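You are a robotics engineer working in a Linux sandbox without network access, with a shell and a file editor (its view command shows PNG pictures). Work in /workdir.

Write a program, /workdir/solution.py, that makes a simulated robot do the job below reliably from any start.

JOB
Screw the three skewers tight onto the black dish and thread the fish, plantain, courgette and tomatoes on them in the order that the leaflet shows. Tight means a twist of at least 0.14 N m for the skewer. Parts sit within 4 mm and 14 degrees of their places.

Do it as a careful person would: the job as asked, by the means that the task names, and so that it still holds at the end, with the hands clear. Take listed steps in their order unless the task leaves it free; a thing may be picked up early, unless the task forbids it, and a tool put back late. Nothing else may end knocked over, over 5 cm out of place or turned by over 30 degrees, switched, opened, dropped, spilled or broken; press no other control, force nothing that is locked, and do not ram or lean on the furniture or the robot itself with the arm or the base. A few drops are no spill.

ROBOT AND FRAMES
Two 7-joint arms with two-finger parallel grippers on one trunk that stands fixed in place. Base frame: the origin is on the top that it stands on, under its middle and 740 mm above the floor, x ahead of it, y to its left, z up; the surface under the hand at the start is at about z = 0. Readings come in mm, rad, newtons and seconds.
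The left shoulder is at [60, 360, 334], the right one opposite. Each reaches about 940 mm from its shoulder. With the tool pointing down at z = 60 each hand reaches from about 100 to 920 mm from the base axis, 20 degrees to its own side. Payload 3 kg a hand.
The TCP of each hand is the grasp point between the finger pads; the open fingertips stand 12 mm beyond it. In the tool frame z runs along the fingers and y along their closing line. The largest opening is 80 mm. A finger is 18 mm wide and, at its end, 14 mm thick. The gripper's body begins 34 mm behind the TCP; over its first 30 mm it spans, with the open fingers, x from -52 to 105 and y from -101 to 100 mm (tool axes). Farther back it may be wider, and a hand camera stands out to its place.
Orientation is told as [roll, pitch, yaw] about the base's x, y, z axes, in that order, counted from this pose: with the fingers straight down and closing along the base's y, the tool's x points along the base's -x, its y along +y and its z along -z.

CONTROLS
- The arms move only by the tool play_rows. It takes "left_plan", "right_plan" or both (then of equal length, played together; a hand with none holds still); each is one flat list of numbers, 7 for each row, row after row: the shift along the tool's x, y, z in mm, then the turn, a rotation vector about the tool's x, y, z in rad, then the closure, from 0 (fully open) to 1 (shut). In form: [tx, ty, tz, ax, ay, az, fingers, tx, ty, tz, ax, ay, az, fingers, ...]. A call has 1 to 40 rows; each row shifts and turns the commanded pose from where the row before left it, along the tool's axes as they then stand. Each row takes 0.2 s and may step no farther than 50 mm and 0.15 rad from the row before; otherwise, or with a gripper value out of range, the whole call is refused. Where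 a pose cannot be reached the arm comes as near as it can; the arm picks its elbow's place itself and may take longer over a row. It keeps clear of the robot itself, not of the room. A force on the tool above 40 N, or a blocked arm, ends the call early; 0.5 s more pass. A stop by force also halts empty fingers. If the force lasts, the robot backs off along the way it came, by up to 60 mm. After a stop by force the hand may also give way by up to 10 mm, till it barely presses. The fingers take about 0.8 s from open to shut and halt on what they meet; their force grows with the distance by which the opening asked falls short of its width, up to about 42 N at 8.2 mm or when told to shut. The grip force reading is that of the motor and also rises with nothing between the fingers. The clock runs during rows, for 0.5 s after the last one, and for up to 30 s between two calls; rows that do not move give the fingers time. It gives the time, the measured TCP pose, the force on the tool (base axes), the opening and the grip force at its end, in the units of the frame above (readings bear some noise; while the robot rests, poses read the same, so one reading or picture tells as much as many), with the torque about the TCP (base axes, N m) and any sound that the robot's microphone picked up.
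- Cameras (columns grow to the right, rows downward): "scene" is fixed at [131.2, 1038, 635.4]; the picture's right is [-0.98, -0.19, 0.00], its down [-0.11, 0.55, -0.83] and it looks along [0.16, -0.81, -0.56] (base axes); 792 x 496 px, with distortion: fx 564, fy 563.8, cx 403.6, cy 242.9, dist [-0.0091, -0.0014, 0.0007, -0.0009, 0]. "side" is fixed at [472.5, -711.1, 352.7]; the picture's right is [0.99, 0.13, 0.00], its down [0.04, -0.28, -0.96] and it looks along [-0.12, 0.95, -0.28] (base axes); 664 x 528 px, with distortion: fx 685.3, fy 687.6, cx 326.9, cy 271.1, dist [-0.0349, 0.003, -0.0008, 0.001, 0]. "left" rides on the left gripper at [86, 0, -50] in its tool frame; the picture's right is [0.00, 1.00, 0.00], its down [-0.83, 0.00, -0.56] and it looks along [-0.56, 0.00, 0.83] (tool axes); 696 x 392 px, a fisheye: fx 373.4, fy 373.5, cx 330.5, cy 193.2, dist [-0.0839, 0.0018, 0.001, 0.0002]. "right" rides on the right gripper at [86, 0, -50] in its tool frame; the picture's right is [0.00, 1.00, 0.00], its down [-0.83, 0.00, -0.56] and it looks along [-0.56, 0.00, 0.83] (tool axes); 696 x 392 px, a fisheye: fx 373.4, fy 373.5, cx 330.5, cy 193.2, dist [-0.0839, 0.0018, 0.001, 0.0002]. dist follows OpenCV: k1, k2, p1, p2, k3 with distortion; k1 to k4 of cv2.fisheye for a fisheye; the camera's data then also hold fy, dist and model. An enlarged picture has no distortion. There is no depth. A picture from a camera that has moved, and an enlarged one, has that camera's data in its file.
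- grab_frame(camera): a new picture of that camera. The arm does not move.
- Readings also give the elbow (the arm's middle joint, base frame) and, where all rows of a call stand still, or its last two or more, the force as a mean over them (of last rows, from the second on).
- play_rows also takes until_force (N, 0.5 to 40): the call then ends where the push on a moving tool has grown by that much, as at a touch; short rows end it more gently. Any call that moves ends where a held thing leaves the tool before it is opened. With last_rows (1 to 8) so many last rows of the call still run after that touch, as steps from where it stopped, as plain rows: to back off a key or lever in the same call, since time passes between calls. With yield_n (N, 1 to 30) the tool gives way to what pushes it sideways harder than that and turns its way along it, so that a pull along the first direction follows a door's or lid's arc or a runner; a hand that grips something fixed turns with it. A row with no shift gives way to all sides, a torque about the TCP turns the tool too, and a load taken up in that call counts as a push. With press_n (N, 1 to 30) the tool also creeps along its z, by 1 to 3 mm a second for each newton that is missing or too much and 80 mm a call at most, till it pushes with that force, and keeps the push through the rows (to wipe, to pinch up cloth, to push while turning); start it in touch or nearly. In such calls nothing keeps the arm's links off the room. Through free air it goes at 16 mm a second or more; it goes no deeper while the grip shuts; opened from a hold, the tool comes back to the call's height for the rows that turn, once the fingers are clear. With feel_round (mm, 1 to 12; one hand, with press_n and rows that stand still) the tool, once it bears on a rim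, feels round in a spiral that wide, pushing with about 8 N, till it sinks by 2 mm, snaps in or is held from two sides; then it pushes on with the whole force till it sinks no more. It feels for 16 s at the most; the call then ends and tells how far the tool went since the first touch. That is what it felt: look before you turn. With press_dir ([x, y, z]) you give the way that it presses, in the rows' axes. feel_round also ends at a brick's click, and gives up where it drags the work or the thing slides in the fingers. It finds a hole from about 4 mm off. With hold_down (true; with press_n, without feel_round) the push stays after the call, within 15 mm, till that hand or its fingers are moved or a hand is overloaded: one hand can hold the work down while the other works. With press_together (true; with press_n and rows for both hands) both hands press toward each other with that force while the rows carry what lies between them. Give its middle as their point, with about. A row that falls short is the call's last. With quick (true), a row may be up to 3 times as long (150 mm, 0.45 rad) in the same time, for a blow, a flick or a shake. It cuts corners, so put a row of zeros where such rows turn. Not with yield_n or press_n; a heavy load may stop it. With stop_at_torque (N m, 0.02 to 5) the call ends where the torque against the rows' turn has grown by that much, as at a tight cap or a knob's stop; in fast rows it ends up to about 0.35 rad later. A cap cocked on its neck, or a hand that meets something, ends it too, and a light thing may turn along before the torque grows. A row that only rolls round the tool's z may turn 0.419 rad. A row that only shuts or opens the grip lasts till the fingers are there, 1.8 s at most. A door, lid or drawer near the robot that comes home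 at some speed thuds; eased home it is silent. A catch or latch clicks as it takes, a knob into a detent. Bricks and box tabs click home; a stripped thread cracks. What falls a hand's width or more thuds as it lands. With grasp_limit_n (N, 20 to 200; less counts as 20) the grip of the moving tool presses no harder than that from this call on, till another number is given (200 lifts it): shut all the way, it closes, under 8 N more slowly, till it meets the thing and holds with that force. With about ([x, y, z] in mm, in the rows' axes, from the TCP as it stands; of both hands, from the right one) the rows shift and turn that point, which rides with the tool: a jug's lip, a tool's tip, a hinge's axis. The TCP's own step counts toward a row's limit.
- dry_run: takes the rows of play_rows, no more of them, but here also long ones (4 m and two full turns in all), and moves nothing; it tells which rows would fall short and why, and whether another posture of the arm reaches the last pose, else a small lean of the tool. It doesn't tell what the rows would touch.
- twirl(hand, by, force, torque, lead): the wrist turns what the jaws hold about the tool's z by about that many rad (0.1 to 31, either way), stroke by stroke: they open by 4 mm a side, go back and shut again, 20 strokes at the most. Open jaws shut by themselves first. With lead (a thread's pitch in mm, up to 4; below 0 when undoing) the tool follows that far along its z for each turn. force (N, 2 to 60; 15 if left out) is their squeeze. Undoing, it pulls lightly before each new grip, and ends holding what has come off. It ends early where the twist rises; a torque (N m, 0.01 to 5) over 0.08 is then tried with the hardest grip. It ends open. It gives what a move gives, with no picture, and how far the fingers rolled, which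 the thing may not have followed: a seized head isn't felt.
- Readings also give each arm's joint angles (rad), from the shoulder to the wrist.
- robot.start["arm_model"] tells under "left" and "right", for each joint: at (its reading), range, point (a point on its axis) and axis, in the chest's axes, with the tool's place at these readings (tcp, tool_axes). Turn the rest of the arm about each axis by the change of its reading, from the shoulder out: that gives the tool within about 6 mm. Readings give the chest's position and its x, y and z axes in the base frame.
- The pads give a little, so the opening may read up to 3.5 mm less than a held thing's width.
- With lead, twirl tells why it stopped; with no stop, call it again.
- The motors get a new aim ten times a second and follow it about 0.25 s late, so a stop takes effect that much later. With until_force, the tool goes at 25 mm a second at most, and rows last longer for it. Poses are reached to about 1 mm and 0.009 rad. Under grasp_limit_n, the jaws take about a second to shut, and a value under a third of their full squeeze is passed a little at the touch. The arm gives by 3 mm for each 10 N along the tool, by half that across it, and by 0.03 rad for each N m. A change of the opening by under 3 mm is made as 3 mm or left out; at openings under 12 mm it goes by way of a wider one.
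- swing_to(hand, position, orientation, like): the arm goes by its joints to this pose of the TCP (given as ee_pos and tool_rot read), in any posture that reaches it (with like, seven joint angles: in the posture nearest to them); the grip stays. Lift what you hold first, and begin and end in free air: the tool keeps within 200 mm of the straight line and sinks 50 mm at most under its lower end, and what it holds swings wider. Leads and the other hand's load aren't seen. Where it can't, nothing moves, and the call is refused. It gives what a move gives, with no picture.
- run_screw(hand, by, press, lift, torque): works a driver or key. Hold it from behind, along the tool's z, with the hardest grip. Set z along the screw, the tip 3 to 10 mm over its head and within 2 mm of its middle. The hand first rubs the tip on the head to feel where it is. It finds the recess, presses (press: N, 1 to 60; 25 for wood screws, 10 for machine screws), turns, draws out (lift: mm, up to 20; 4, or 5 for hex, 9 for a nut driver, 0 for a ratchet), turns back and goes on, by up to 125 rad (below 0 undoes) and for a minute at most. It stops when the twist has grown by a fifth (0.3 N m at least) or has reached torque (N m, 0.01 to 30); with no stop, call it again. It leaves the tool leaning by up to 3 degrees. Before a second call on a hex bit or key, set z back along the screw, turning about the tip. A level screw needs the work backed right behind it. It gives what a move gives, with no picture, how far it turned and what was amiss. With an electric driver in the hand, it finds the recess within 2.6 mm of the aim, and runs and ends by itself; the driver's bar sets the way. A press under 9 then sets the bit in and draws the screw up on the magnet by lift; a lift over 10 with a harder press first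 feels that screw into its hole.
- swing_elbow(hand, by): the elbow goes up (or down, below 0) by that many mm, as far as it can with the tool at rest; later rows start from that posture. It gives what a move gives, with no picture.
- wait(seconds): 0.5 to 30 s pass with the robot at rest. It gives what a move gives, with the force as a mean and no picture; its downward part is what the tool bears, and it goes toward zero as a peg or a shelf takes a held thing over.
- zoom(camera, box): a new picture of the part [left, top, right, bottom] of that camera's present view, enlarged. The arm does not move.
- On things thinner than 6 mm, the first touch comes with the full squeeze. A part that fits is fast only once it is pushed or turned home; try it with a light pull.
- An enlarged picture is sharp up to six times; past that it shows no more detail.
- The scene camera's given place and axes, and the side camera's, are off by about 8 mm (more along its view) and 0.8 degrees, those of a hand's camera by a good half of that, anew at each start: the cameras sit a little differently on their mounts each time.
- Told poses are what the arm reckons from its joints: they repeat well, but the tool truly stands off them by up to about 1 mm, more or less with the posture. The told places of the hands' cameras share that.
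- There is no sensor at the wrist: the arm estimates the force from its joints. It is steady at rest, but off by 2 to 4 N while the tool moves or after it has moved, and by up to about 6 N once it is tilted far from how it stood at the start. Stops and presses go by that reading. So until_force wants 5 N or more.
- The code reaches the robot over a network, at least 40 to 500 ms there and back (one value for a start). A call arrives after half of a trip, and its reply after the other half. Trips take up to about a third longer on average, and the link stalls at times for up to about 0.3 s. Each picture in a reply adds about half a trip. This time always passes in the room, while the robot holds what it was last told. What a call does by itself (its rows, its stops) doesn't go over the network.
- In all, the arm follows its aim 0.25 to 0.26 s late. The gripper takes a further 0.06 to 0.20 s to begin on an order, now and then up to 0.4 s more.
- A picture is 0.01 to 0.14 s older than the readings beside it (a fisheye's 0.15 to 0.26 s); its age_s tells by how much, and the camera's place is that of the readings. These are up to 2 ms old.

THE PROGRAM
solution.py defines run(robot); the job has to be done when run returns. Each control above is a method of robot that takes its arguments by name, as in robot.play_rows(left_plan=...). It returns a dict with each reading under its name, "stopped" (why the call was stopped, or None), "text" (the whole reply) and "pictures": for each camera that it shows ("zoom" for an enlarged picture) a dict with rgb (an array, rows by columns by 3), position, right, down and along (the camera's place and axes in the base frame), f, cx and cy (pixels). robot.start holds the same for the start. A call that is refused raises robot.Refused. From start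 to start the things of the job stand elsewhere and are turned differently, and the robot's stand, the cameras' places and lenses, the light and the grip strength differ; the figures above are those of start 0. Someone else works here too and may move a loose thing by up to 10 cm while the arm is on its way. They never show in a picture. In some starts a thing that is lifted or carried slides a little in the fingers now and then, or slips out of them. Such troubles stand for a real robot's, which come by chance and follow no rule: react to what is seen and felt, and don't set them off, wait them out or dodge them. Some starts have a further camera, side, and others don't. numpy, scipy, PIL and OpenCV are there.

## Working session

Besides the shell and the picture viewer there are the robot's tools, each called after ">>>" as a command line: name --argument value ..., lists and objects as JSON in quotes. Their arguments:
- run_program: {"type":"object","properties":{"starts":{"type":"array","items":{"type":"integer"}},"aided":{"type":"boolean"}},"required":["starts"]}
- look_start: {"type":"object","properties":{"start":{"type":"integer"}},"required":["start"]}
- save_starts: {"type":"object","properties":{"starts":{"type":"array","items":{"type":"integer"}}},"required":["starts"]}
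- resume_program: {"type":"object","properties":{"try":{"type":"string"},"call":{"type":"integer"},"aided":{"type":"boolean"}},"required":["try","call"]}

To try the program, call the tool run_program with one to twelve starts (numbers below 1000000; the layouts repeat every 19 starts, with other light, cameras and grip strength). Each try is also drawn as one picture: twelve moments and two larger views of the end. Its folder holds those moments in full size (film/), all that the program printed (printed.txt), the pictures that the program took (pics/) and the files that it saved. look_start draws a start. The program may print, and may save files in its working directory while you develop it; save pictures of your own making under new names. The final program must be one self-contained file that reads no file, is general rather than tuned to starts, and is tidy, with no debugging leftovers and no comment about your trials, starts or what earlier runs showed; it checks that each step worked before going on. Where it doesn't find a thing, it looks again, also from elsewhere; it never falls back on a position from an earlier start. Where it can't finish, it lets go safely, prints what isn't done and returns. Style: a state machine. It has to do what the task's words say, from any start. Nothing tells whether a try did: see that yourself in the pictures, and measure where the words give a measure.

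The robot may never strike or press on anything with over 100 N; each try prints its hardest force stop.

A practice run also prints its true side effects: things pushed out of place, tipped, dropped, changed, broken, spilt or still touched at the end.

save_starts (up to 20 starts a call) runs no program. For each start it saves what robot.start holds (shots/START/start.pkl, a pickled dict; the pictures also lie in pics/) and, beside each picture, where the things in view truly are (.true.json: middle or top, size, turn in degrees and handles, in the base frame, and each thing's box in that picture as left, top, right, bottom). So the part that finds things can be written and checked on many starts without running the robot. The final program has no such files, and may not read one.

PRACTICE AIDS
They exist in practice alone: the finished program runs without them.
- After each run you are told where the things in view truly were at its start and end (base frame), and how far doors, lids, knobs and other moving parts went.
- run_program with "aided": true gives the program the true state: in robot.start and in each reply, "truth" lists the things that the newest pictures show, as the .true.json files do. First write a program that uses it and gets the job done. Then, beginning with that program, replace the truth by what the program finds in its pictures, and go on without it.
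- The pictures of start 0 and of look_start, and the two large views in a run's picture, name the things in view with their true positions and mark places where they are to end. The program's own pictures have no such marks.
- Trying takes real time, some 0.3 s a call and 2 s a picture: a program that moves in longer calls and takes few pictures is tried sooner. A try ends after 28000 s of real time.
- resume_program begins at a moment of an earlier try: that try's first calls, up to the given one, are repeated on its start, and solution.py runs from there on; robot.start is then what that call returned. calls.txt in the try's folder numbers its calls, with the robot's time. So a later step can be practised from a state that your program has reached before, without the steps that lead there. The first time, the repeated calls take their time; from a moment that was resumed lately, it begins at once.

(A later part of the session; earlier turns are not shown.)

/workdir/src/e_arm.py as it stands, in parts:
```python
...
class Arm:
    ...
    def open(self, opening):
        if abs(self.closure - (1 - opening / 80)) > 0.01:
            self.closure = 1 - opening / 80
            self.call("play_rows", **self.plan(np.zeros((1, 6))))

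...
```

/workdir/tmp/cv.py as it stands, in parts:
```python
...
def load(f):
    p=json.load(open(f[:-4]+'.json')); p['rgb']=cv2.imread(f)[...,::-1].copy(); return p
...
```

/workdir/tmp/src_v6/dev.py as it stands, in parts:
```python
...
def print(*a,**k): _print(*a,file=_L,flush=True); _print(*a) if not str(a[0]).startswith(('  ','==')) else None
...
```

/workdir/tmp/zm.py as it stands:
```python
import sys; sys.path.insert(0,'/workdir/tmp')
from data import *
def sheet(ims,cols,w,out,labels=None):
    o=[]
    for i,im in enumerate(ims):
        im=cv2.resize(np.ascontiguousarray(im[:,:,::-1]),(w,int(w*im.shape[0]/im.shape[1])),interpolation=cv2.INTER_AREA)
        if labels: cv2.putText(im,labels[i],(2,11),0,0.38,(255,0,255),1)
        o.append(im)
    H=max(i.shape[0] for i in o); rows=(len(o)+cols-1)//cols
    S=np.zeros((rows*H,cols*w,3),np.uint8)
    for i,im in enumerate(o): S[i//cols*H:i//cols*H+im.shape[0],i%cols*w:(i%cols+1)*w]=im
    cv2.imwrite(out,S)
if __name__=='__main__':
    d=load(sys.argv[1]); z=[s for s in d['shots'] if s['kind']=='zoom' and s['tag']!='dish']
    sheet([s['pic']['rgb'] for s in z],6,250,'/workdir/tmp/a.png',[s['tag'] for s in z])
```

View /workdir/tmp/a.png

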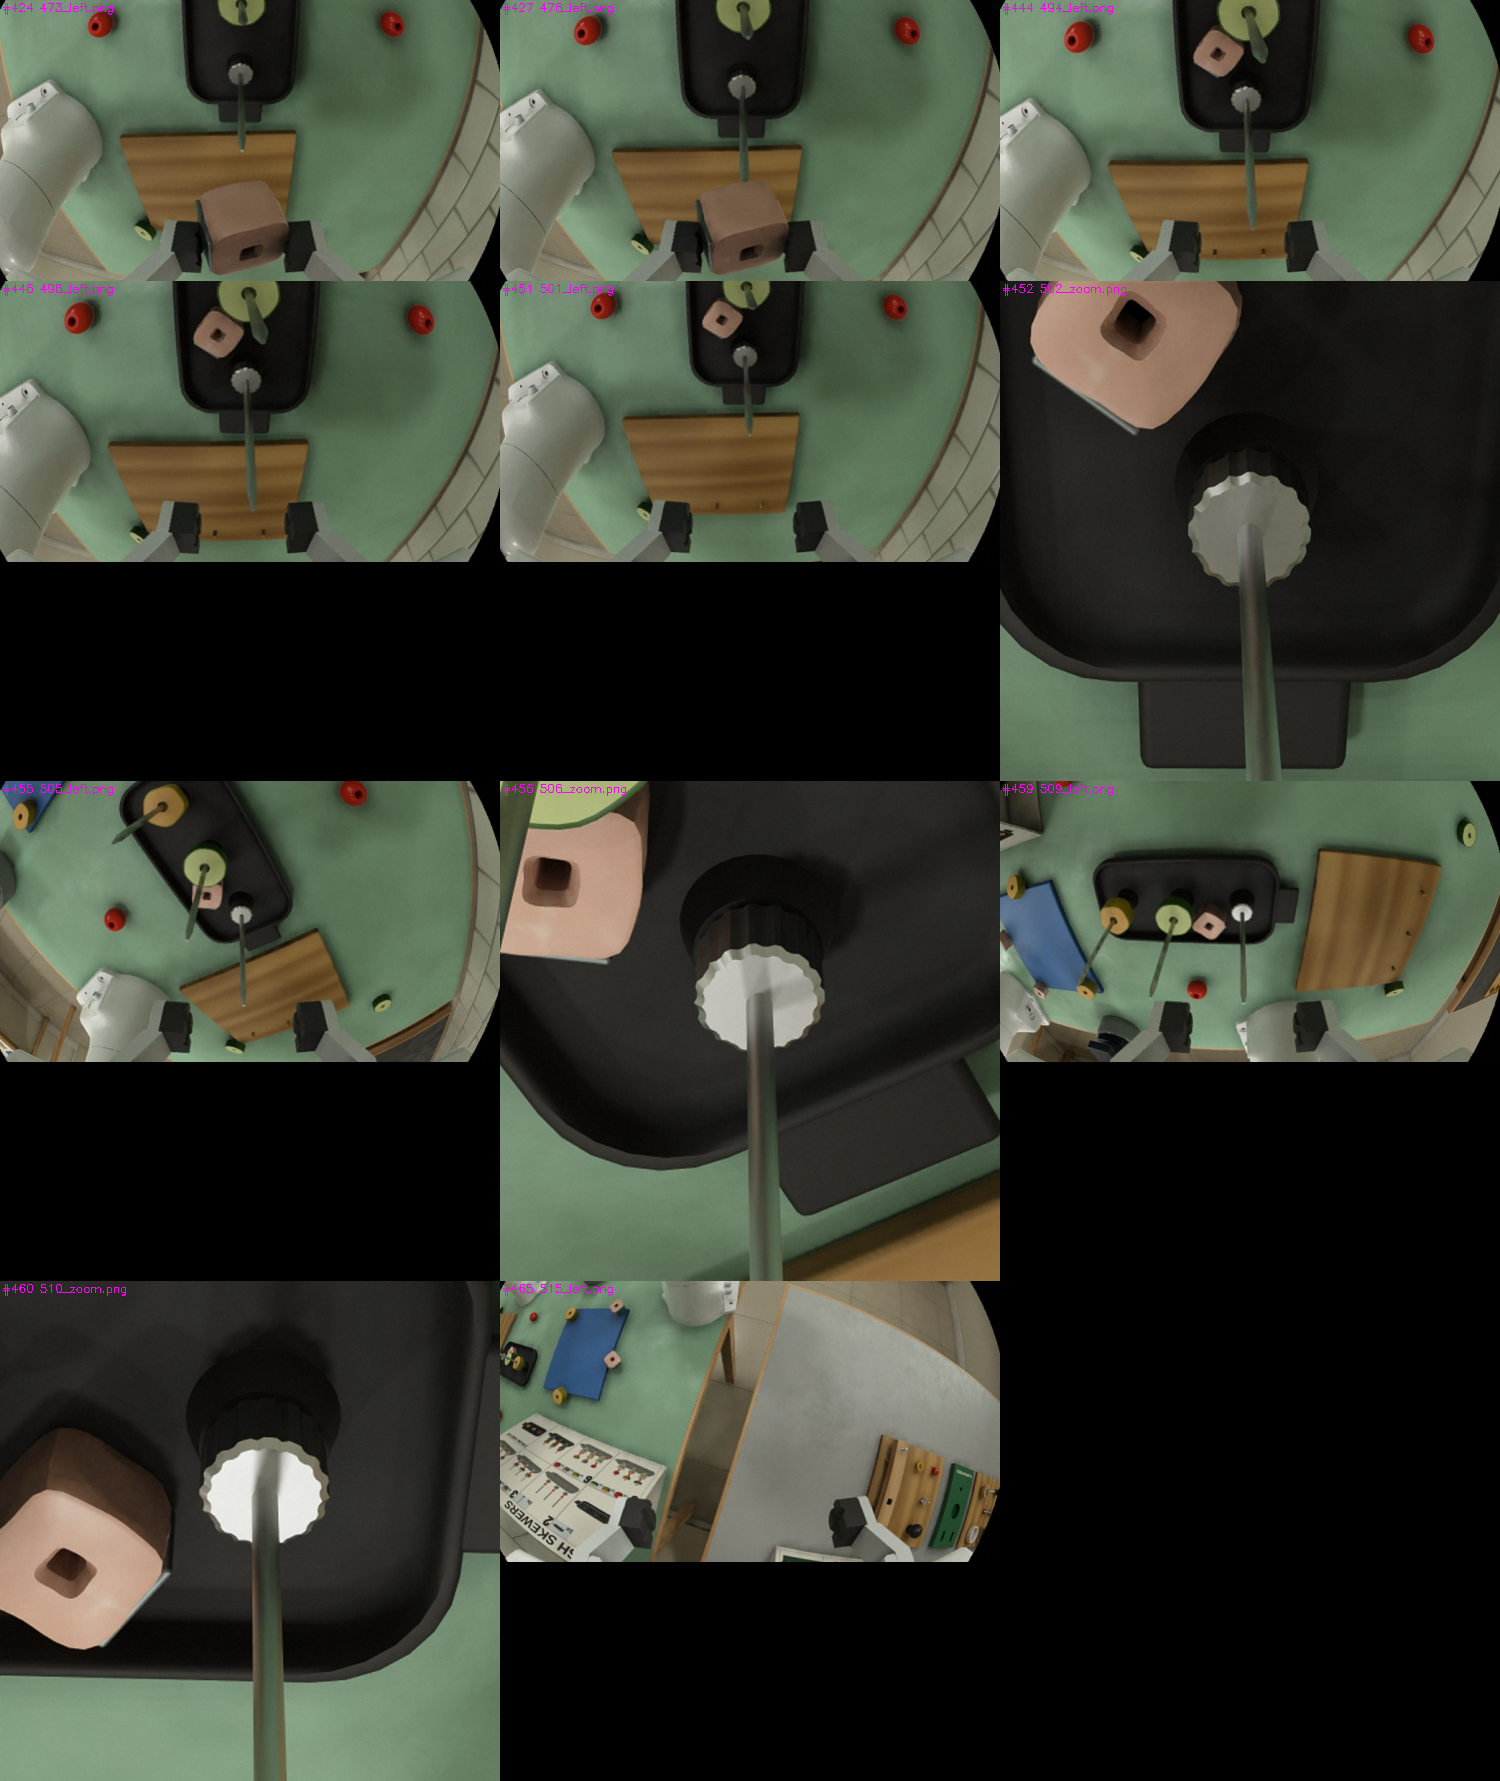

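```bash
cd /workdir && sed -n 396,426p runs/097_start207/calls.txt | awk '{printf "%s:%s(%s) ",$1,substr($4,1,4),$2}'; python tmp/cp.py 3 420 097_start207 398 424; python - <<'EOF'
import cv2,numpy as np
im=cv2.imread('tmp/a.png'); keep=im.max(axis=(1,2))>0; cv2.imwrite('tmp/a.png',im[keep])
EOF
cat src/d_things.py | sed -n 1,175p; sed -n 1,60p src/a_base.py | grep -n "FISH\|BALL" ; grep -n "^FISH\|^PLANTAIN\|^COURGETTE\|^BALL" -A3 solution.py
```

```text
396:play(867.4) 397:play(868.8) 398:swin(870.2) 399:wait(871.6) 400:grab(871.9) 401:zoom(872.4) 402:swin(874.4) 403:wait(875.7) 404:grab(876.0) 405:zoom(876.5) 406:swin(882.2) 407:play(883.6) 408:swin(886.3) 409:swin(889.3) 410:dry_(889.7) 411:play(891.5) 412:wait(892.8) 413:grab(893.1) 414:play(895.9) 415:play(897.3) 416:play(898.9) 417:play(900.5) 418:play(902.3) 419:play(903.9) 420:play(905.7) 421:swin(907.5) 422:dry_(907.8) 423:wait(909.1) 424:grab(909.4) 425:play(910.9) 426:wait(912.1) from c_view import *


def ring(radius, z):
    return np.column_stack([radius * np.cos(AROUND), radius * np.sin(AROUND), np.full(len(AROUND), z)])


def barrel(*levels):
    """A body that is the same upside down, from (radius, z) of its upper half."""
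    return np.vstack([ring(radius, side * z) for radius, z in levels for side in (1, -1)])


class Kind:
    """A sort of food. Its hole runs along its own z; skin or a corner marks its own -y."""

    def __init__(self, name, height, body, seed, face=None, corners=0):
        self.name, self.height, self.body = name, height, body
        self.seed, self.face, self.corners = seed, face, corners
        self.reach = np.linalg.norm(body, axis=1).max()


SQUARE = 18.35 - 1.73 * np.cos(4 * AROUND) + 0.2 * np.cos(8 * AROUND)
PENTAGON = 19.6 + 0.65 * np.cos(5 * (AROUND + np.pi / 2))
BALL = [(15.9 * np.cos(a), 17.0 * np.sin(a)) for a in np.linspace(0.07, 0.965, 7)]
FISH = Kind("fish", 25, barrel((SQUARE, 11), (SQUARE - 0.8, 12.5)), "pink", corners=4)
PLANTAIN = Kind("plantain", 21, barrel((PENTAGON, 9.5), (PENTAGON - 1, 10.5)), "orange or peel", PENTAGON - 1.2, 5)
COURGETTE = Kind("courgette", 17, barrel((20.9, 7.5), (20, 8.5)), "pale or rind", 19.8)
TOMATO = Kind("tomato", 28, barrel(*BALL), "tomato")
SKEWER = Kind("skewer", 0, ring(12, -1), "grey")  # seen by the top of its nut
KINDS = (FISH, PLANTAIN, COURGETTE, TOMATO)
NUT_HEIGHT = 18.5
TEETH = 18  # round a nut
SOFT = (FISH, TOMATO)  # the jaws' least firm grip, of 20 N, would dent these
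DIMMEST = {FISH: 0.3, SKEWER: 0.6}  # of its brightest part: these two have nearly the black dish's hue


def fit(misfit, start, spread, widths=(4, 3, 2, 1.5, 1, 0.7, 0.7, 0.7)):
    """The numbers, within about their spread of the start, that leave the least misfit."""
    start, spread = np.array(start, float), np.array(spread, float)
    x = start.copy()
    for width in widths:
        errors = misfit(x)
        J = np.column_stack([misfit(x + step) - errors for step in np.diag(spread * 0.02)]) / 0.02
        weighted = J.T / (1 + (errors / width) ** 2) / width**2
        pull = weighted @ errors + (x - start) / spread
        x -= spread * np.linalg.solve(weighted @ J + np.eye(len(x)), pull)
    return x


def agreement(errors):
    """From 0 to 1: the share of the errors that are well under a millimetre."""
    return np.mean(1 / (1 + (errors / 0.8) ** 2))


def disc(size):
    size = int(size) // 2 * 2 + 1
    return cv2.getStructuringElement(cv2.MORPH_ELLIPSE, (size, size))


def patches(mask, thinnest):
    """The labels, areas and middles of a mask's patches, without what is thinner than given."""
    mask = cv2.morphologyEx(mask.astype(np.uint8), cv2.MORPH_OPEN, disc(max(thinnest, 3)))
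    _, labels, stats, middles = cv2.connectedComponentsWithStats(mask)
    return labels, stats[1:, cv2.CC_STAT_AREA], middles[1:]


def seeds(view, kind):
    """The mask that gives away a kind in a wide view. Grey that borders on flesh is a fish's skin, not a nut."""
    mask = view.masks[kind.seed] & view.open
    if kind not in (FISH, SKEWER):
        return mask
    flesh, wood = (patches(view.masks[name], size)[0] > 0 for name, size in (("pink", 3), ("orange", 11)))
    flesh = ndimage.binary_dilation(flesh, iterations=2) & ~cv2.dilate(np.uint8(wood), disc(25)).astype(bool)
    labels, areas, _ = patches(view.masks["grey"] & view.open, 3)
    rims = ndimage.grey_dilation(labels, 3) * (labels == 0)
    bordering = ndimage.mean(flesh, rims, 1 + np.arange(len(areas))) > 0.2
    small = areas < 2000 * view.scale(view.eye * [1, 1, 0]) ** 2
    skin = ndimage.binary_dilation(np.isin(labels, 1 + np.flatnonzero(bordering & (small | (kind is SKEWER)))))
    return mask | skin if kind is FISH else mask & ~skin


def lumps(patch, scale, kind):
    """The middles of the things of this kind that a patch can be, where up to three may touch."""
    thinnest = {SKEWER: 8, TOMATO: 5}.get(kind, 12)
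    labels, areas, _ = patches(patch if kind is SKEWER else ndimage.binary_fill_holes(patch), thinnest * scale)
    for label, area in enumerate(areas / scale**2, 1):
        pixels = np.float32(np.argwhere(labels == label)[:, ::-1])
        for count in (n for n in (1, 2, 3) if (190 if n == 1 else 1.3 * kind.reach**2) < area / n < 5 * kind.reach**2):
            rounds = cv2.TERM_CRITERIA_MAX_ITER, 20, 0
            _, nearest, middles = cv2.kmeans(pixels, count, None, rounds, 3, cv2.KMEANS_PP_CENTERS)
            if np.linalg.norm(pixels - middles[nearest[:, 0]], axis=1).max() < (kind.reach + 7) * scale:
                yield from middles
                break


class Glimpse:
    """What one view shows of a piece: its outline, its cut face and its hole."""

    def __init__(self, view, kind, near, within=9):
        self.view, self.kind, self.sight = view, kind, unit(near - view.eye)
        scale = view.scale(near)
        inside = view.circle(near, kind.reach + within) & view.open
        trusted = cv2.erode(inside.astype(np.uint8), disc(5)) > 0
        backdrop = view.masks["fish"] & ~view.masks["pink"] & inside & ~trusted
        if kind is FISH and backdrop.sum() > 0.1 * (inside & ~trusted).sum():  # paper, or the dish, is nearly as pink
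            inside &= view.red > (np.median(view.red[backdrop]) + np.percentile(view.red[inside], 85)) / 2
        if kind in DIMMEST and inside.any():
            light = view.rgb[..., 0] * (view.masks[kind.name] & inside)
            inside &= light > DIMMEST[kind] * np.percentile(light[inside], 95)
        seed = patches(view.masks[kind.seed] & inside, 2.5 * scale)[0] > 0
        labels = patches(view.masks[kind.name] & inside, 1.5 * scale)[0]
        patch = solid(np.isin(labels, labels[seed & (labels > 0)]), 7 * scale)
        self.outline = Outline(view, patch, trusted)
        self.found = patch.sum() > (120 if kind is SKEWER else 250) * scale**2 and len(self.outline.pixels) > 40
        self.face = self.hole = None
        if not self.found:
            return
        face = patches(seed & view.masks["cut face"], 2.5 * scale)[0] > 0
        if kind in (FISH, TOMATO):
            self.hole = self.find_hole(patch, scale)
        elif kind.face is not None and face.sum() > 300 * scale**2:
            self.face = Outline(view, solid(face, 7 * scale), trusted)

    def find_hole(self, patch, scale):
        red = cv2.GaussianBlur(self.view.rgb[..., 0].astype(np.float32), (0, 0), 0.6 * scale)
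        lid = cv2.morphologyEx(red * patch, cv2.MORPH_CLOSE, np.ones((int(11 * scale) // 2 * 2 + 1,) * 2))
        depth = (1 - red / (lid + 1)) * cv2.erode(patch.astype(np.uint8), disc(3 * scale))
        if depth.max() < 0.4:
            return None
        labels = ndimage.label(depth > 0.7 * depth.max())[0]
        pixel = ndimage.center_of_mass(labels == labels.flat[depth.argmax()])[::-1]
        return self.view.axes @ self.view.local_rays(pixel)[0]

    def misfit(self, centre, axes):
        kind, sight = self.kind, self.view.eye - centre
        errors = [self.outline.misfit(kind.body @ axes.T + centre)]
        side = 1 if sight @ axes[:, 2] > 0 else -1
        if self.face:
            errors.append(self.face.misfit(ring(kind.face, side * kind.height / 2) @ axes.T + centre))
        if self.hole is not None:
            mouth = side * (kind.height / 2 - 3) * axes[:, 2]
            errors.append(np.repeat(np.cross(mouth - sight, self.hole) * 0.4, 12))
        return np.concatenate(errors)


def crossing(lines):
    """The point nearest to some lines, each given by a point and a direction."""
    across = [np.eye(3) - np.outer(way, way) for _, way in lines]
    return np.linalg.solve(sum(across), sum(a @ point for a, (point, _) in zip(across, lines)))


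def adjusted(glimpses, centre, axes, shifts, turns=()):
    """The pose that fits best, and how well, given the ways in which it may be shifted and turned and how far."""
    if not all(glimpse.found for glimpse in glimpses):
        return centre, axes, 0.0
    ways = np.array([np.r_[shift, 0, 0, 0] for shift in shifts] + [np.r_[0, 0, 0, way] for way in turns])

    def pose(x):
        change = x @ ways
        return centre + change[:3], from_rotvec(change[3:]) @ axes

    def misfit(x):
        return np.concatenate([glimpse.misfit(*pose(x)) for glimpse in glimpses])

    x = fit(misfit, np.zeros(len(ways)), np.ones(len(ways)))
    return *pose(x), agreement(misfit(x))


def fit_piece(glimpses):
    """A piece's centre and axes from two or more glimpses, and how well they agree."""
    kind = glimpses[0].kind
    middle = crossing([(g.view.eye, g.view.axes @ g.outline.facing[:, 2]) for g in glimpses])
    spins = np.arange(4) * np.pi / 2 / kind.corners if kind.corners else [0]
    tilts = [(0, 0)] + [(tilt, way) for tilt in (0.45, 1.0, np.pi / 2) for way in AROUND[::4]]
    trials = [turn("z", way) @ turn("y", tilt) @ turn("z", spin) for tilt, way in tilts for spin in spins]
270:BALL = [(15.9 * np.cos(a), 17.0 * np.sin(a)) for a in np.linspace(0.07, 0.965, 7)]
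271:FISH = Kind("fish", 25, barrel((SQUARE, 11), (SQUARE - 0.8, 12.5)), "pink", corners=4)
272:PLANTAIN = Kind("plantain", 21, barrel((PENTAGON, 9.5), (PENTAGON - 1, 10.5)), "orange or peel", PENTAGON - 1.2, 5)
273:COURGETTE = Kind("courgette", 17, barrel((20.9, 7.5), (20, 8.5)), "pale or rind", 19.8)
274-TOMATO = Kind("tomato", 28, barrel(*BALL), "tomato")
275-SKEWER = Kind("skewer", 0, ring(12, -1), "grey")  # seen by the top of its nut
276-KINDS = (FISH, PLANTAIN, COURGETTE, TOMATO)
```

View /workdir/tmp/a.png

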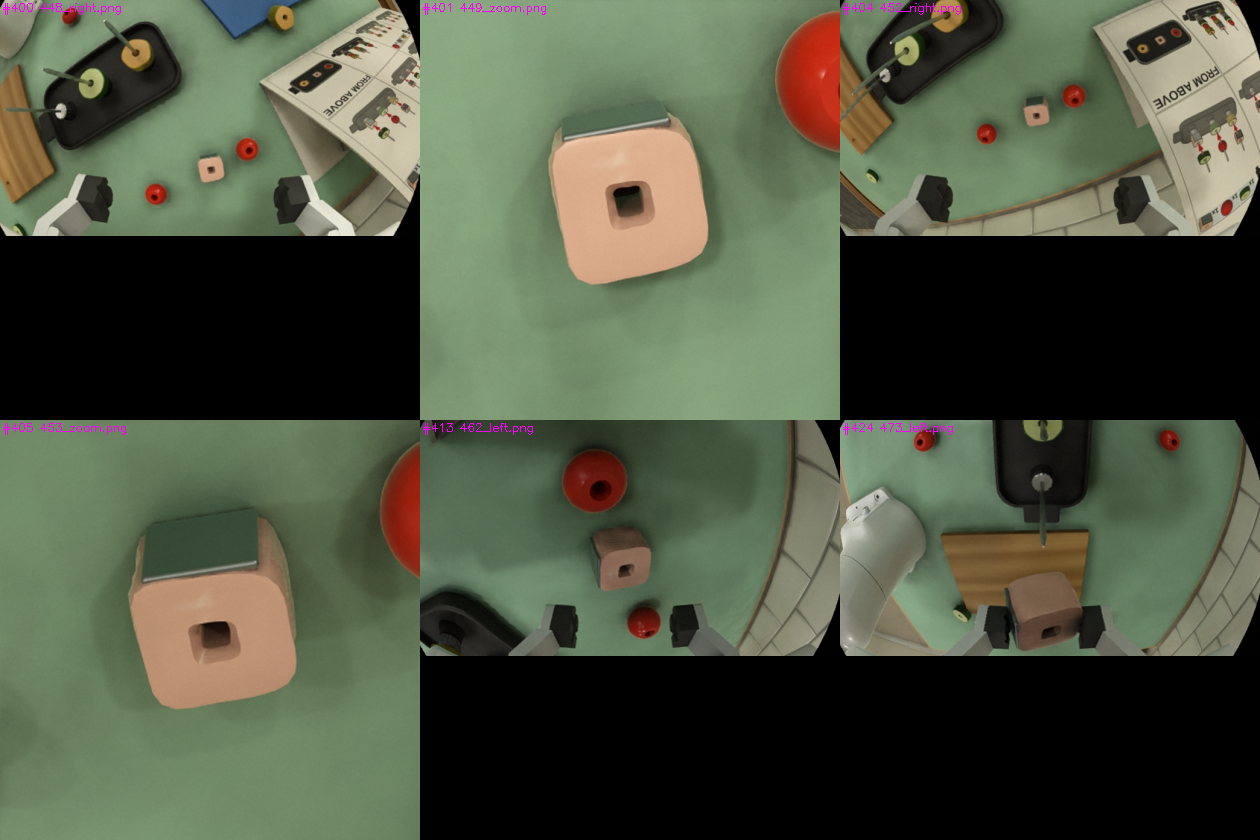

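```bash
cd /workdir && for n in 448_right 449_zoom 452_right 453_zoom 462_left 473_left; do python - <<EOF
import json,numpy as np
j=json.load(open('runs/097_start207/pics/$n.json'))
r=np.array(j['right']); a=np.array(j['along'])
print('$n',np.round(j['position']),'right',r.round(3),'yaw %.1f'%np.degrees(np.arctan2(r[1],r[0])),'along',a.round(2))
EOF
done; sed -n 175,257p src/d_things.py; grep -n "def resting_pose" -A32 src/f_scene.py; grep -n "def glimpse" -A14 src/f_scene.py; sed -n 1,40p src/c_view.py
```

```text
448_right [443. -96. 326.] right [0.499 0.867 0.001] yaw 60.1 along [ 0.  0. -1.]
449_zoom [443. -96. 326.] right [0.499 0.867 0.001] yaw 60.1 along [ 0.  0. -1.]
452_right [364. -26. 286.] right [ 0.501  0.866 -0.004] yaw 59.9 along [ 0.48 -0.28 -0.83]
453_zoom [364. -26. 286.] right [ 0.501  0.866 -0.004] yaw 59.9 along [ 0.48 -0.28 -0.83]
462_left [516. -23. 114.] right [ 0.907 -0.287  0.307] yaw -17.6 along [ 0.07 -0.62 -0.78]
473_left [ 337. -185.  284.] right [ 1.    -0.021 -0.002] yaw -1.2 along [-0.01 -0.56 -0.83]
    trials = [turn("z", way) @ turn("y", tilt) @ turn("z", spin) for tilt, way in tilts for spin in spins]
    trials.sort(key=lambda axes: sum(np.log1p((g.misfit(middle, axes) / 2) ** 2).sum() for g in glimpses))
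    fits = [adjusted(glimpses, middle, axes, 5 * np.eye(3), 0.3 * np.eye(3)) for axes in trials[:4]]
    centre, axes, quality = max(fits, key=lambda found: found[2])
    return centre, axes if axes[2, 2] > 0 else axes @ turn("y", np.pi), quality


def rod_showing(view, nuts, ways):
    """For each guess of a nut's middle and its rod's way: how much of the rod shows as a thin grey stripe."""
    points = nuts[:, None] + ways[:, None] * np.linspace(24, 128, 14)[:, None]
    aside = np.cross(ways, nuts - view.eye)
    aside = 5.5 * aside[:, None] / np.linalg.norm(aside, axis=1)[:, None, None]
    colours = np.log(cv2.GaussianBlur(view.rgb.astype(np.float32), (0, 0), 1) + 10) * view.open[..., None]
    left, middle, right = (
        cv2.remap(colours, np.float32(view.pixels(points + side * aside)).reshape(len(nuts), -1, 2), None, 1)
        for side in (-1, 0, 1)
    )
    stripe = np.clip(((middle - left) * (middle - right)).sum(axis=2), 0, None) ** 0.5
    metal = view.sample(view.masks["metal"], points).reshape(stripe.shape)
    return (np.tanh(stripe / 0.3) * (0.3 + 0.7 * metal)).mean(axis=1)


def fit_tilted(views, nut):
    """The pose of a skewer that leans or lies with its nut near a point, and how well its rod shows there."""
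    random = np.random.default_rng(0)
    guesses = np.c_[random.normal(nut, 2, (30000, 3)), random.uniform([-np.pi, -0.35], [np.pi, 1.5], (30000, 2))]
    for _ in range(7):
        yaw, pitch = guesses[:, 3:].T
        ways = np.column_stack([np.cos(yaw) * np.cos(pitch), np.sin(yaw) * np.cos(pitch), np.sin(pitch)])
        showing = np.array([rod_showing(view, guesses[:, :3], ways) for view in views])
        best = np.argsort(((guesses[:, :3] - nut) ** 2).sum(axis=1) / 800 - showing.mean(axis=0))[:20]
        found, quality = guesses[best[0]], showing[:, best[0]].min()
        guesses = np.repeat(guesses[best], 60, axis=0) + random.normal(0, [0.6, 0.6, 0.6, 0.008, 0.012], (1200, 5))
    axes = turn("z", found[3]) @ turn("y", np.pi / 2 - found[4])
    return found[:3] + NUT_HEIGHT / 2 * axes[:, 2], axes, quality


def fit_skewer(glimpses):
    """The pose of a skewer that stands, leans or lies, and how well the glimpses agree."""
    nut = crossing([(g.view.eye, g.sight) for g in glimpses])
    tilted = fit_tilted([g.view.wide for g in glimpses], nut - 6 * UP)  # a nut shows its lit upper side
    if tilted[2] > 0.55 and tilted[1][2, 2] < np.cos(np.radians(7)):
        return tilted
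    return adjusted(glimpses, nut, np.eye(3), 5 * np.eye(3))


def skin_showing(view, centre, axes):
    """Above 0 where a view shows a fish chunk's -y side as skin, below 0 as flesh; the squarer on, the more."""
    side = centre + [(x, -16.8, z) for x in np.linspace(-9, 9, 7) for z in np.linspace(-7, 7, 5)] @ axes.T
    facing = -axes[:, 1] @ unit(view.eye - side.mean(axis=0))
    shown, flesh = view.sample(view.open, side), view.sample(view.masks["flesh"], side)
    return max(facing - 0.08, 0) * np.mean(shown * (0.3 - flesh))


def skin_sides(views, centre, axes):
    """A fish chunk's axes, turned in each way that may bring its skin to its own -y, the likeliest first."""
    options = [axes @ turn("z", angle) for angle in AROUND[::10]]
    showing = np.array([sum(skin_showing(view, centre, turned) for view in views) for turned in options])
    first, *others = np.argsort(-showing, kind="stable")
    return [options[first]] + [options[i] for i in others if showing[first] < 0.03 and showing[i] > -0.03]


def askew(view, kind, centre, axes):
    """By how much a piece with corners is turned from these axes, going by the straight edges of its upper face."""
    half = 180 // kind.corners
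    side = kind.body[:, 1].max() + np.arange(-5, 2.6, 0.5)[:, None] + 1j * np.linspace(-8, 8, 17)
    flat = np.exp(1j * np.radians(np.arange(360) + 90 - half))[:, None, None] * side
    points = centre + np.stack([flat.real, flat.imag, np.full(flat.shape, kind.height / 2)], axis=-1) @ axes.T
    colours = np.log(cv2.GaussianBlur(view.rgb.astype(np.float32), (0, 0), 0.4 * view.scale(centre)) + 15)
    samples = cv2.remap(colours, np.float32(view.pixels(points)).reshape(360, -1, 2), None, cv2.INTER_LINEAR)
    steps = np.linalg.norm(np.diff(samples.reshape(*flat.shape, 3), axis=1), axis=3)
    edges = np.sqrt(steps).mean(axis=2).max(axis=1)
    return np.radians(edges.reshape(kind.corners, -1).sum(axis=0).argmax() - half)


def knurl(view, near):
    """The phases of a nut's teeth, in each sixth of some circles round its rim."""
    centre = adjusted([Glimpse(view, SKEWER, near)], near, np.eye(3), 2 * np.eye(3)[:2])[0]
    angles = np.linspace(0, 2 * np.pi, 10 * TEETH, endpoint=False)
    rim = np.column_stack([np.cos(angles), np.sin(angles), 0 * angles])
    u, v = view.pixels([centre - UP + radius * rim for radius in np.linspace(11, 12.6, 9)]).T
    light = ndimage.map_coordinates(view.rgb[..., 1].astype(float), [v, u], order=1).reshape(9, -1)
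    return np.angle((light * np.exp(1j * TEETH * angles)).reshape(9, 6, -1).sum(axis=2))
356:    def resting_pose(self, glimpses):
357-        """A loose thing's pose, and how well it fits; one that stands nearly level on the ground is put so."""
358-        kind = glimpses[0].kind
359-        centre, axes, quality = fit_skewer(glimpses) if kind is SKEWER else fit_piece(glimpses)
360-        up = axes[:, np.abs(axes[2]).argmax() if kind is FISH else 2]
361-        if abs(up[2]) < np.cos(np.radians(7 if kind is SKEWER else 14)):
362-            return centre, axes, quality
363-        level = from_rotvec(np.cross(up, UP) * np.sign(up[2])) @ axes
364-        height = self.ground(centre) + Thing(kind, centre, level).depth()
365-        if abs(centre[2] - height) < 5:
366-            centre[2] = height
367-        return adjusted(glimpses, centre, level, 3 * np.eye(3)[:2], [0.1 * UP] * (kind.corners > 0))[:2] + (quality,)
368-
369-    def without_wood(self, view):
370-        """The view with the wooden board, a shade less green and too large, taken out of the plantain's masks."""
371-        top = self.boards[0].balls()[:, :3]
372-        board = ndimage.binary_dilation(view.cover(top), iterations=8)
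373-        ungreen = view.red + view.blue
374-        shades = ungreen[board & view.masks["orange"]]
375-        if not len(shades):
376-            return view
377-        labels, areas, _ = patches(board & (ungreen > np.percentile(shades, 70) - 0.018), 3)
378-        large = 1 + np.flatnonzero(areas > 1500 * view.scale(top.mean(axis=0)) ** 2)
379-        wood = np.isin(labels, np.r_[large, labels[[1, -2]].ravel(), labels[:, [1, -2]].ravel()]) & (labels > 0)
380-        view = copy.copy(view)
381-        view.masks = {**view.masks, **{name: view.masks[name] & ~wood for name in ("plantain", PLANTAIN.seed)}}
382-        return view
383-
384-    def glimpse(self, view, thing, near, within):
385-        """A glimpse of a thing near a point, kept apart from the pieces beside it."""
386-        beside = [other for other in self.loose if other is not thing and other.kind is not SKEWER]
387-        beside = [other for other in beside if 20 < np.linalg.norm(other.centre - near) < 55]
388-        posts = [post for post in self.posts if 20 < np.linalg.norm((self.dish.stud(post.index, 0) - near)[:2]) < 55]
384:    def glimpse(self, view, thing, near, within):
385-        """A glimpse of a thing near a point, kept apart from the pieces beside it."""
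386-        beside = [other for other in self.loose if other is not thing and other.kind is not SKEWER]
387-        beside = [other for other in beside if 20 < np.linalg.norm(other.centre - near) < 55]
388-        posts = [post for post in self.posts if 20 < np.linalg.norm((self.dish.stud(post.index, 0) - near)[:2]) < 55]
389-        beside += [piece for post in posts for piece in post.pieces(self.dish)]
390-        view = view.without([other.balls() for other in beside])
391-        if self.dish.covers(near):
392-            view.masks = {**view.masks, "fish": view.masks["flesh"]}  # the dish has the hue of a fish's skin
393-        return Glimpse(self.without_wood(view) if thing.kind is PLANTAIN else view, thing.kind, near, within)
394-
395-    def obstacles(self, *without):
396-        """Everything that a hand must keep off, as balls."""
397-        parts = [self.furniture, *self.pegs] + [thing.balls() for thing in self.loose if thing not in without]
398-        if self.dish:
from c_colour import *


class View:
    """A hand camera's picture, placed by the measured error of its mount."""

    def __init__(self, picture, tool, mount, table):
        self.rgb = picture["rgb"]
        self.masks, self.red, self.blue = materials(self.rgb, table)
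        self.told_eye = np.array(picture["position"], float)
        self.told_axes = np.column_stack([picture[k] for k in ("right", "down", "along")])
        self.focal = np.array([picture["f"], picture.get("fy", picture["f"])])
        self.middle = np.array([picture["cx"], picture["cy"]])
        self.fisheye = np.array(picture["dist"]) if picture.get("model") == "fisheye" else None
        self.open = np.ones(self.rgb.shape[:2], bool)
        self.tool, self.wide = tool, None
        self.place(mount)

    def place(self, mount):
        self.eye = self.told_eye + self.tool @ mount[:3]
        self.axes = from_rotvec(self.tool @ mount[3:]) @ self.told_axes

    def pixels(self, points):
        local = (np.reshape(points, (-1, 3)) - self.eye) @ self.axes
        if self.fisheye is None:
            return local[:, :2] / np.maximum(local[:, 2:], 1) * self.focal + self.middle
        off = np.linalg.norm(local[:, :2], axis=1, keepdims=True) + 1e-9
        angle = np.minimum(np.arctan2(off, local[:, 2:]), 1.45)
        bent = angle * np.polyval(np.r_[self.fisheye[::-1], 1], angle**2)
        return local[:, :2] / off * bent * self.focal + self.middle

    def local_rays(self, pixels):
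        flat = (np.reshape(pixels, (-1, 2)) - self.middle) / self.focal
        if self.fisheye is not None:
            flat = cv2.fisheye.undistortPoints(flat[None], np.eye(3), self.fisheye)[0]
        rays = np.c_[flat, np.ones(len(flat))]
        return rays / np.linalg.norm(rays, axis=1, keepdims=True)

    def scale(self, point):
        """Pixels for each mm at a point."""
```

```bash
cd /workdir; ls runs/*/shots.pkl | wc -l; python - <<'EOF'
import glob,re,numpy as np,collections
rows=[]
for f in sorted(glob.glob('runs/0[5-8]*/log.txt')):
    kind=None
    for l in open(f):
        m=re.match(r'== #(\d+) .* (locate|make_room) \w+ (\w+)',l)
        if m: kind=m[3]; n=m[1]
        m=re.match(r'\s+fit (\d) \[(.*?)\] tilt (\d+) yaw (\S+) q (\S+) \|\|(.*)',l)
        if m and kind: rows.append((kind,int(m[1]),[float(x) for x in m[2].split()],int(m[3]),float(m[5]),m[6],f.split('/')[1],n))
print(len(rows))
for k in ('fish','plantain','courgette','tomato'):
    R=[r for r in rows if r[0]==k and r[4]>=0.55]
    print(k,len(R),np.histogram([r[3] for r in R],[0,3,6,9,12,14,18,25,35,60,80,91])[0])
    for r in R:
        if 9<=r[3]<60 and (r[2][2]<{'fish':15.5,'plantain':13.5,'courgette':11.5,'tomato':0}[k] or k=='fish' and r[2][2]>22): print('   ',r[1:5],r[5][:60],r[6],r[7])
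EOF
sed -n 1,30p tmp/ld.py; cat tmp/ag.py | head -40; grep -n "def ground" -A10 src/f_scene.py; grep -n "def covers" -A6 src/f_scene.py; grep -n "def view" -A16 src/e_arm.py
```

```text
63
0
fish 0 [0 0 0 0 0 0 0 0 0 0 0]
plantain 0 [0 0 0 0 0 0 0 0 0 0 0]
courgette 0 [0 0 0 0 0 0 0 0 0 0 0]
tomato 0 [0 0 0 0 0 0 0 0 0 0 0]
from sh import *
import h_job
class _U(pickle.Unpickler):
    def persistent_load(s,p): return KN[p[1]] if p[0]=='kind' else None if p[0]=='robot' else getattr(h_job,p[1]) if p[0]=='class' else p[1]
def state(run,n,name='*'): return __import__('up').upgrade(_U(open(sorted(glob.glob('/workdir/runs/%s/st_%04d_%s.pkl'%(run,n,name)))[0],'rb')).load())
def ang(R): return 'yaw %.0f lean %.0f roll %.0f'%(np.degrees(np.arctan2(-R[0,1],R[1,1])),np.degrees(np.arcsin(R[2,0])),np.degrees(np.arcsin(R[2,1])))
def why(d,obstacles):
    obstacles=around(obstacles,d.p,400); j,boxes=d.arm.joints,hand_boxes(d.opening)
    g=gap(obstacles,d.p,d.R,boxes)
    if g<d.margin:
        k=np.argmin([gap(obstacles,d.p,d.R,b[None]) for b in boxes]); i=np.argmin([clearance(o[None],d.p,d.R,boxes[k][None]) for o in obstacles]); return 'end %.0f box %d %s'%(g,k,obstacles[i].round())
    q=j.posture(d.top,d.R)
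    if q is None: return 'top reach'
    if body_gap(d.arm,q)<SWING_GAP+3: return 'top body'
    for p,R in [(p,d.R) for p in (*np.linspace(d.top,d.ready,3),d.p)]+[(d.p,d.turned)]:
        q=j.solve(p,R,q,free=ELBOW_UP,margin=0.05)
        if q is None: return 'reach'
        if arm_gap(d.arm,obstacles,q)<5: return 'arm gap'
        if body_gap(d.arm,q)<-6: return 'body'
    way=np.r_[np.linspace(d.p,d.ready,6),np.linspace(d.ready,d.top,12)[1:]]; gaps=[gap(obstacles,p,d.R,boxes) for p in way]
    if min(gaps)<d.margin: return 'way %d %.0f'%(np.argmin(gaps),min(gaps))
    if gaps[-1]<=CRUISE_GAP: return 'top gap %.0f'%gaps[-1]
    if gap(obstacles,d.p,d.turned,boxes)<d.margin: return 'turned'
    return 'OK'
if __name__=='__main__':
    j=state(sys.argv[1],int(sys.argv[2])); O=j.scene.obstacles(j.thing); print(j.thing.centre,j.thing.axes.T)
    for arm in j.arms:
        for d in list(grasps(arm,j.thing))[1::3]:
            w=why(d,O); print(arm.side,ang(d.R),d.held.axes[:,2].round(2),w,(any(j.to_post(arm,d.held)),any(j.to_stand(arm,d.held))) if w=='OK' else '') if arm.side in sys.argv or w=='OK' else 0
from ld import *
import re
rows=[]
for r in sorted(glob.glob('/workdir/runs/0[45]*')):
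    try: L=open(r+'/log.txt').read().split('\n')
    except Exception: continue
    st=None
    for i,l in enumerate(L):
        m=re.match(r'== #(\d+) t=\d+ cpu=\d+ (\w+)',l)
        if m: st=int(m[1]),m[2]
        m=re.match(r'\s+descent (\w+) \[(.*?)\] yaw (\S+) lean (\S+) roll (\S+)',l)
        if not m or st[1] not in('pick','set_down','tighten','straighten'): continue
        try: j=state(r.split('/')[-1],*st)
        except Exception as e: continue
        arm=j.arms[m[1]=='right']; p=np.array(m[2].split(),float); y,le,ro=np.radians([float(x) for x in m.groups()[2:]])
        R=hand_axes(y,np.arcsin(np.sin(le)/np.cos(ro)),ro); back=-45*R[:,2] if st[1]=='pick' and p[2]<80 else 45*UP
        top=np.r_[(p+back)[:2],235]; q=arm.joints.posture(top,R)
        if q is None: continue
        for w in(*np.linspace(top,p+back,3),p):
            q=arm.joints.solve(w,R,q) if q is not None else None
        if q is None: print('no ik',r[-11:],st); continue
        O=j.scene.obstacles(j.thing,*([j.post] if st[1] in('tighten','straighten') else []))
        knob=clearance(O[len(ROBOT_COLUMNS):],p,R,np.array([[(-32,-103,-155),(32,103,-105)]],float))
        rows.append((arm_gap(arm,O,q),knob,r[-11:],st,m[1],p,any('forearm' in x for x in L[i:i+4])))
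print(len(rows))
for r in sorted(rows,key=lambda r:r[0])[:14]: print('%.0f knob %.0f'%r[:2],*r[2:])
print(np.sort([r[1] for r in rows])[:12].round())
352:    def ground(self, point):
353-        """The height of what a thing stands on at a point."""
354-        return DISH_FLOOR if self.dish.covers(point) else BOARD_TOP * any(board.covers(point) for board in self.boards)
355-
356-    def resting_pose(self, glimpses):
357-        """A loose thing's pose, and how well it fits; one that stands nearly level on the ground is put so."""
358-        kind = glimpses[0].kind
359-        centre, axes, quality = fit_skewer(glimpses) if kind is SKEWER else fit_piece(glimpses)
360-        up = axes[:, np.abs(axes[2]).argmax() if kind is FISH else 2]
361-        if abs(up[2]) < np.cos(np.radians(7 if kind is SKEWER else 14)):
362-            return centre, axes, quality
96:    def covers(self, point):
97-        return (abs((point - self.place(0 * UP)) @ self.axes)[:2] < np.divide(self.size, 2)).all()
98-
99-    def outline(self, view, within):
100-        """The rim of the patch of its colour, as far as that lies near where its rim should."""
101-        grown, shrunk = (along(rounded_box(*np.add(self.size, 2 * d), 30, 12), 20) for d in (within, -within))
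102-        band = view.cover(self.place(grown)) & ~view.cover(self.place(shrunk))
180:    def view(self, picture):
181-        p, R = self.pose()
182-        view = View(picture, R, self.mount, self.table)
183-        padded = finger_boxes(self.read("opening")) + [[-3], [3]]
184-        view.open = ~np.any([view.cover(p + box @ R.T) for box in corners(padded)], axis=0)
185-        return view
```

```bash
cd /workdir && ls -d runs/*/shots.pkl | cut -d/ -f2 | tr '\n' ' '; ls runs/*/log.txt | wc -l; f=$(ls runs/*/log.txt | tail -8 | head -1); echo $f; grep -n -A7 "locate.*fish" $f | head -20 | cut -c1-170; cat tmp/sh.py; nproc
```

```text
018_start0 019_start21 020_start21 021_start21 022_start21 023_start21 024_start21 025_start0 025_start21 025_start3 025_start5 026_start0 026_start21 027_start21 028_start21 029_start3 030_start21 032_start23 032_start24 032_start25 032_start28 035_start10 035_start14 035_start33 036_start29 039_start41 040_start39 044_start46 050_start48 052_start48 057_start100 057_start102 062_start121 063_start121 065_start127 070_start153 070_start154 070_start155 070_start156 071_start157 071_start158 071_start159 071_start160 071_start161 071_start162 071_start163 071_start164 073_start170 074_start171 074_start172 074_start173 074_start174 074_start175 074_start176 080_start1001 080_start1004 080_start1030 080_start1034 080_start1083 080_start173 083_start1083 084_start1083 085_start1034 125
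runs/080_start1034/log.txt
180:== #364 t=774 cpu=16 locate right ('fish', array([273., 125.,  30.]), 2)
181-   fit 2 [274.4 126.5  25.2] tilt 2 yaw -175 q 0.91 || err [0.4 0.5 0.2] tilt 0 yaw 3.0
182-   resting_pose fish [274.6 126.3  24.5] d [ 0.2 -0.2  0. ] tilt 0 yaw -176 q 0.88 || err [ 0.6  0.3 -0.5] tilt 0 yaw 3.0
183-   fit 3 [275.  125.9  25.2] tilt 3 yaw 4 q 0.82 || err [ 1.  -0.1  0.2] tilt 0 yaw 3.0
184-   resting_pose fish [274.9 126.1  24.5] d [-0.1  0.1  0. ] tilt 0 yaw 3 q 0.79 || err [ 0.9  0.1 -0.5] tilt 0 yaw 3.0
185-   fit 4 [274.3 125.9  25.7] tilt 2 yaw 3 q 0.76 || err [ 0.3 -0.1  0.7] tilt 0 yaw 3.0
186-   resting_pose fish [274.7 125.9  24.5] d [ 0.3 -0.   0. ] tilt 0 yaw 3 q 0.71 || err [ 0.7 -0.1 -0.5] tilt 0 yaw 3.0
187-== #382 t=800 cpu=17 pick right ('fish', array([275., 126.,  25.]), 2)
--
251:== #495 t=950 cpu=20 locate left ('fish', array([401., 297.,  30.]), 0)
252-   fit 2 [402.3 297.6  24.7] tilt 5 yaw 52 q 0.84 || err [ 0.3  1.6 -0.3] tilt 0 yaw -39.0
253-   resting_pose fish [401.9 297.3  24.5] d [-0.4 -0.2  0. ] tilt 0 yaw 52 q 0.82 || err [-0.1  1.3 -0.5] tilt 0 yaw -39.0
254-== #503 t=958 cpu=21 pick left ('fish', array([402., 297.,  25.]), 0)
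255-   descent left [402. 297.  28.] yaw -38 lean -0 roll 0 (array([0., 0., 3.]), array([-0., -0., -1.]))
256-   pick fish [402.5 296.3  24.5] d [ 0.6 -1.   0. ] tilt 0 yaw -38 q 0.89 || err [ 0.5  0.3 -0.5] tilt 0 yaw -39.0
257-   #510 play_rows {'until_force': 8} [403.0, 297.1, 27.5] F [0.3, -0.3, -0.2] Tz 0.03 op 49.0 0.0  
258-   eased 6 35.0 33.29 33.6 1.9
--
366:== #700 t=1231 cpu=28 locate right ('fish', array([165., 286.,  18.]), 1)
367-   fit 2 [166.9 286.6  13.3] tilt 3 yaw 52 q 0.87 || err [0.9 0.6 0.3] tilt 0 yaw -40.0
import sys; sys.path.insert(0,'/workdir/tmp'); sys.path.insert(0,'/workdir/src')
from zm import sheet
from h_job import *
import pickle,glob
np.set_printoptions(suppress=True,precision=2,linewidth=200)
KN={k.name:k for k in (*KINDS,SKEWER)}
def shots(r): return pickle.load(open(r+'/shots.pkl','rb'))
def mk(s):
    pic=dict(s['pic']); pic['rgb']=cv2.imdecode(pic['png'],1)
    v=View(pic,s['R'],s['mount'],s['T']); padded=finger_boxes(s['opening'])+[[-3],[3]]
    v.open=~np.any([v.cover(s['p']+b@s['R'].T) for b in corners(padded)],axis=0); return v
def iszoom(s): return s['pic'].get('model')!='fisheye'
def draw(g,c,A):
    im=g.view.rgb.copy(); im[~g.view.open]//=2; k=max(1,int(g.view.scale(c)/2.5))
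    for o,col in((g.outline,(255,0,255)),(g.face,(0,255,255))):
        if o:
            for u in o.pixels: cv2.circle(im,tuple(int(a) for a in u),k,col,-1)
    if g.hole is not None: cv2.circle(im,tuple(int(a) for a in g.view.pixels(g.view.eye+g.hole*100)[0]),2*k,(0,255,255),-1)
    cv2.polylines(im,[cv2.convexHull(np.int32(g.view.pixels(g.kind.body@A.T+c)))],True,(255,255,0),max(1,k-1))
    return im
if __name__=='__main__':
    # sh.py cols width run:state[:zoom|frame] or run:n0-n1 ...
    ims=[];lab=[]
    for a in sys.argv[3:]:
        r,sel,*k=a.split(':')
        for s in shots(glob.glob('/workdir/runs/'+r)[0]):
            ok=s['state']==sel if sel[0].isalpha() else int(sel.split('-')[0])<=s['n']<=int(sel.split('-')[-1])
            if ok and (not k or iszoom(s)==(k[0]=='zoom')): ims.append(mk(s).rgb); lab.append('%s #%d %s'%(r,s['n'],s['state']))
    sheet(ims[:36],int(sys.argv[1]),int(sys.argv[2]),'/workdir/tmp/a.png',lab)
2
```

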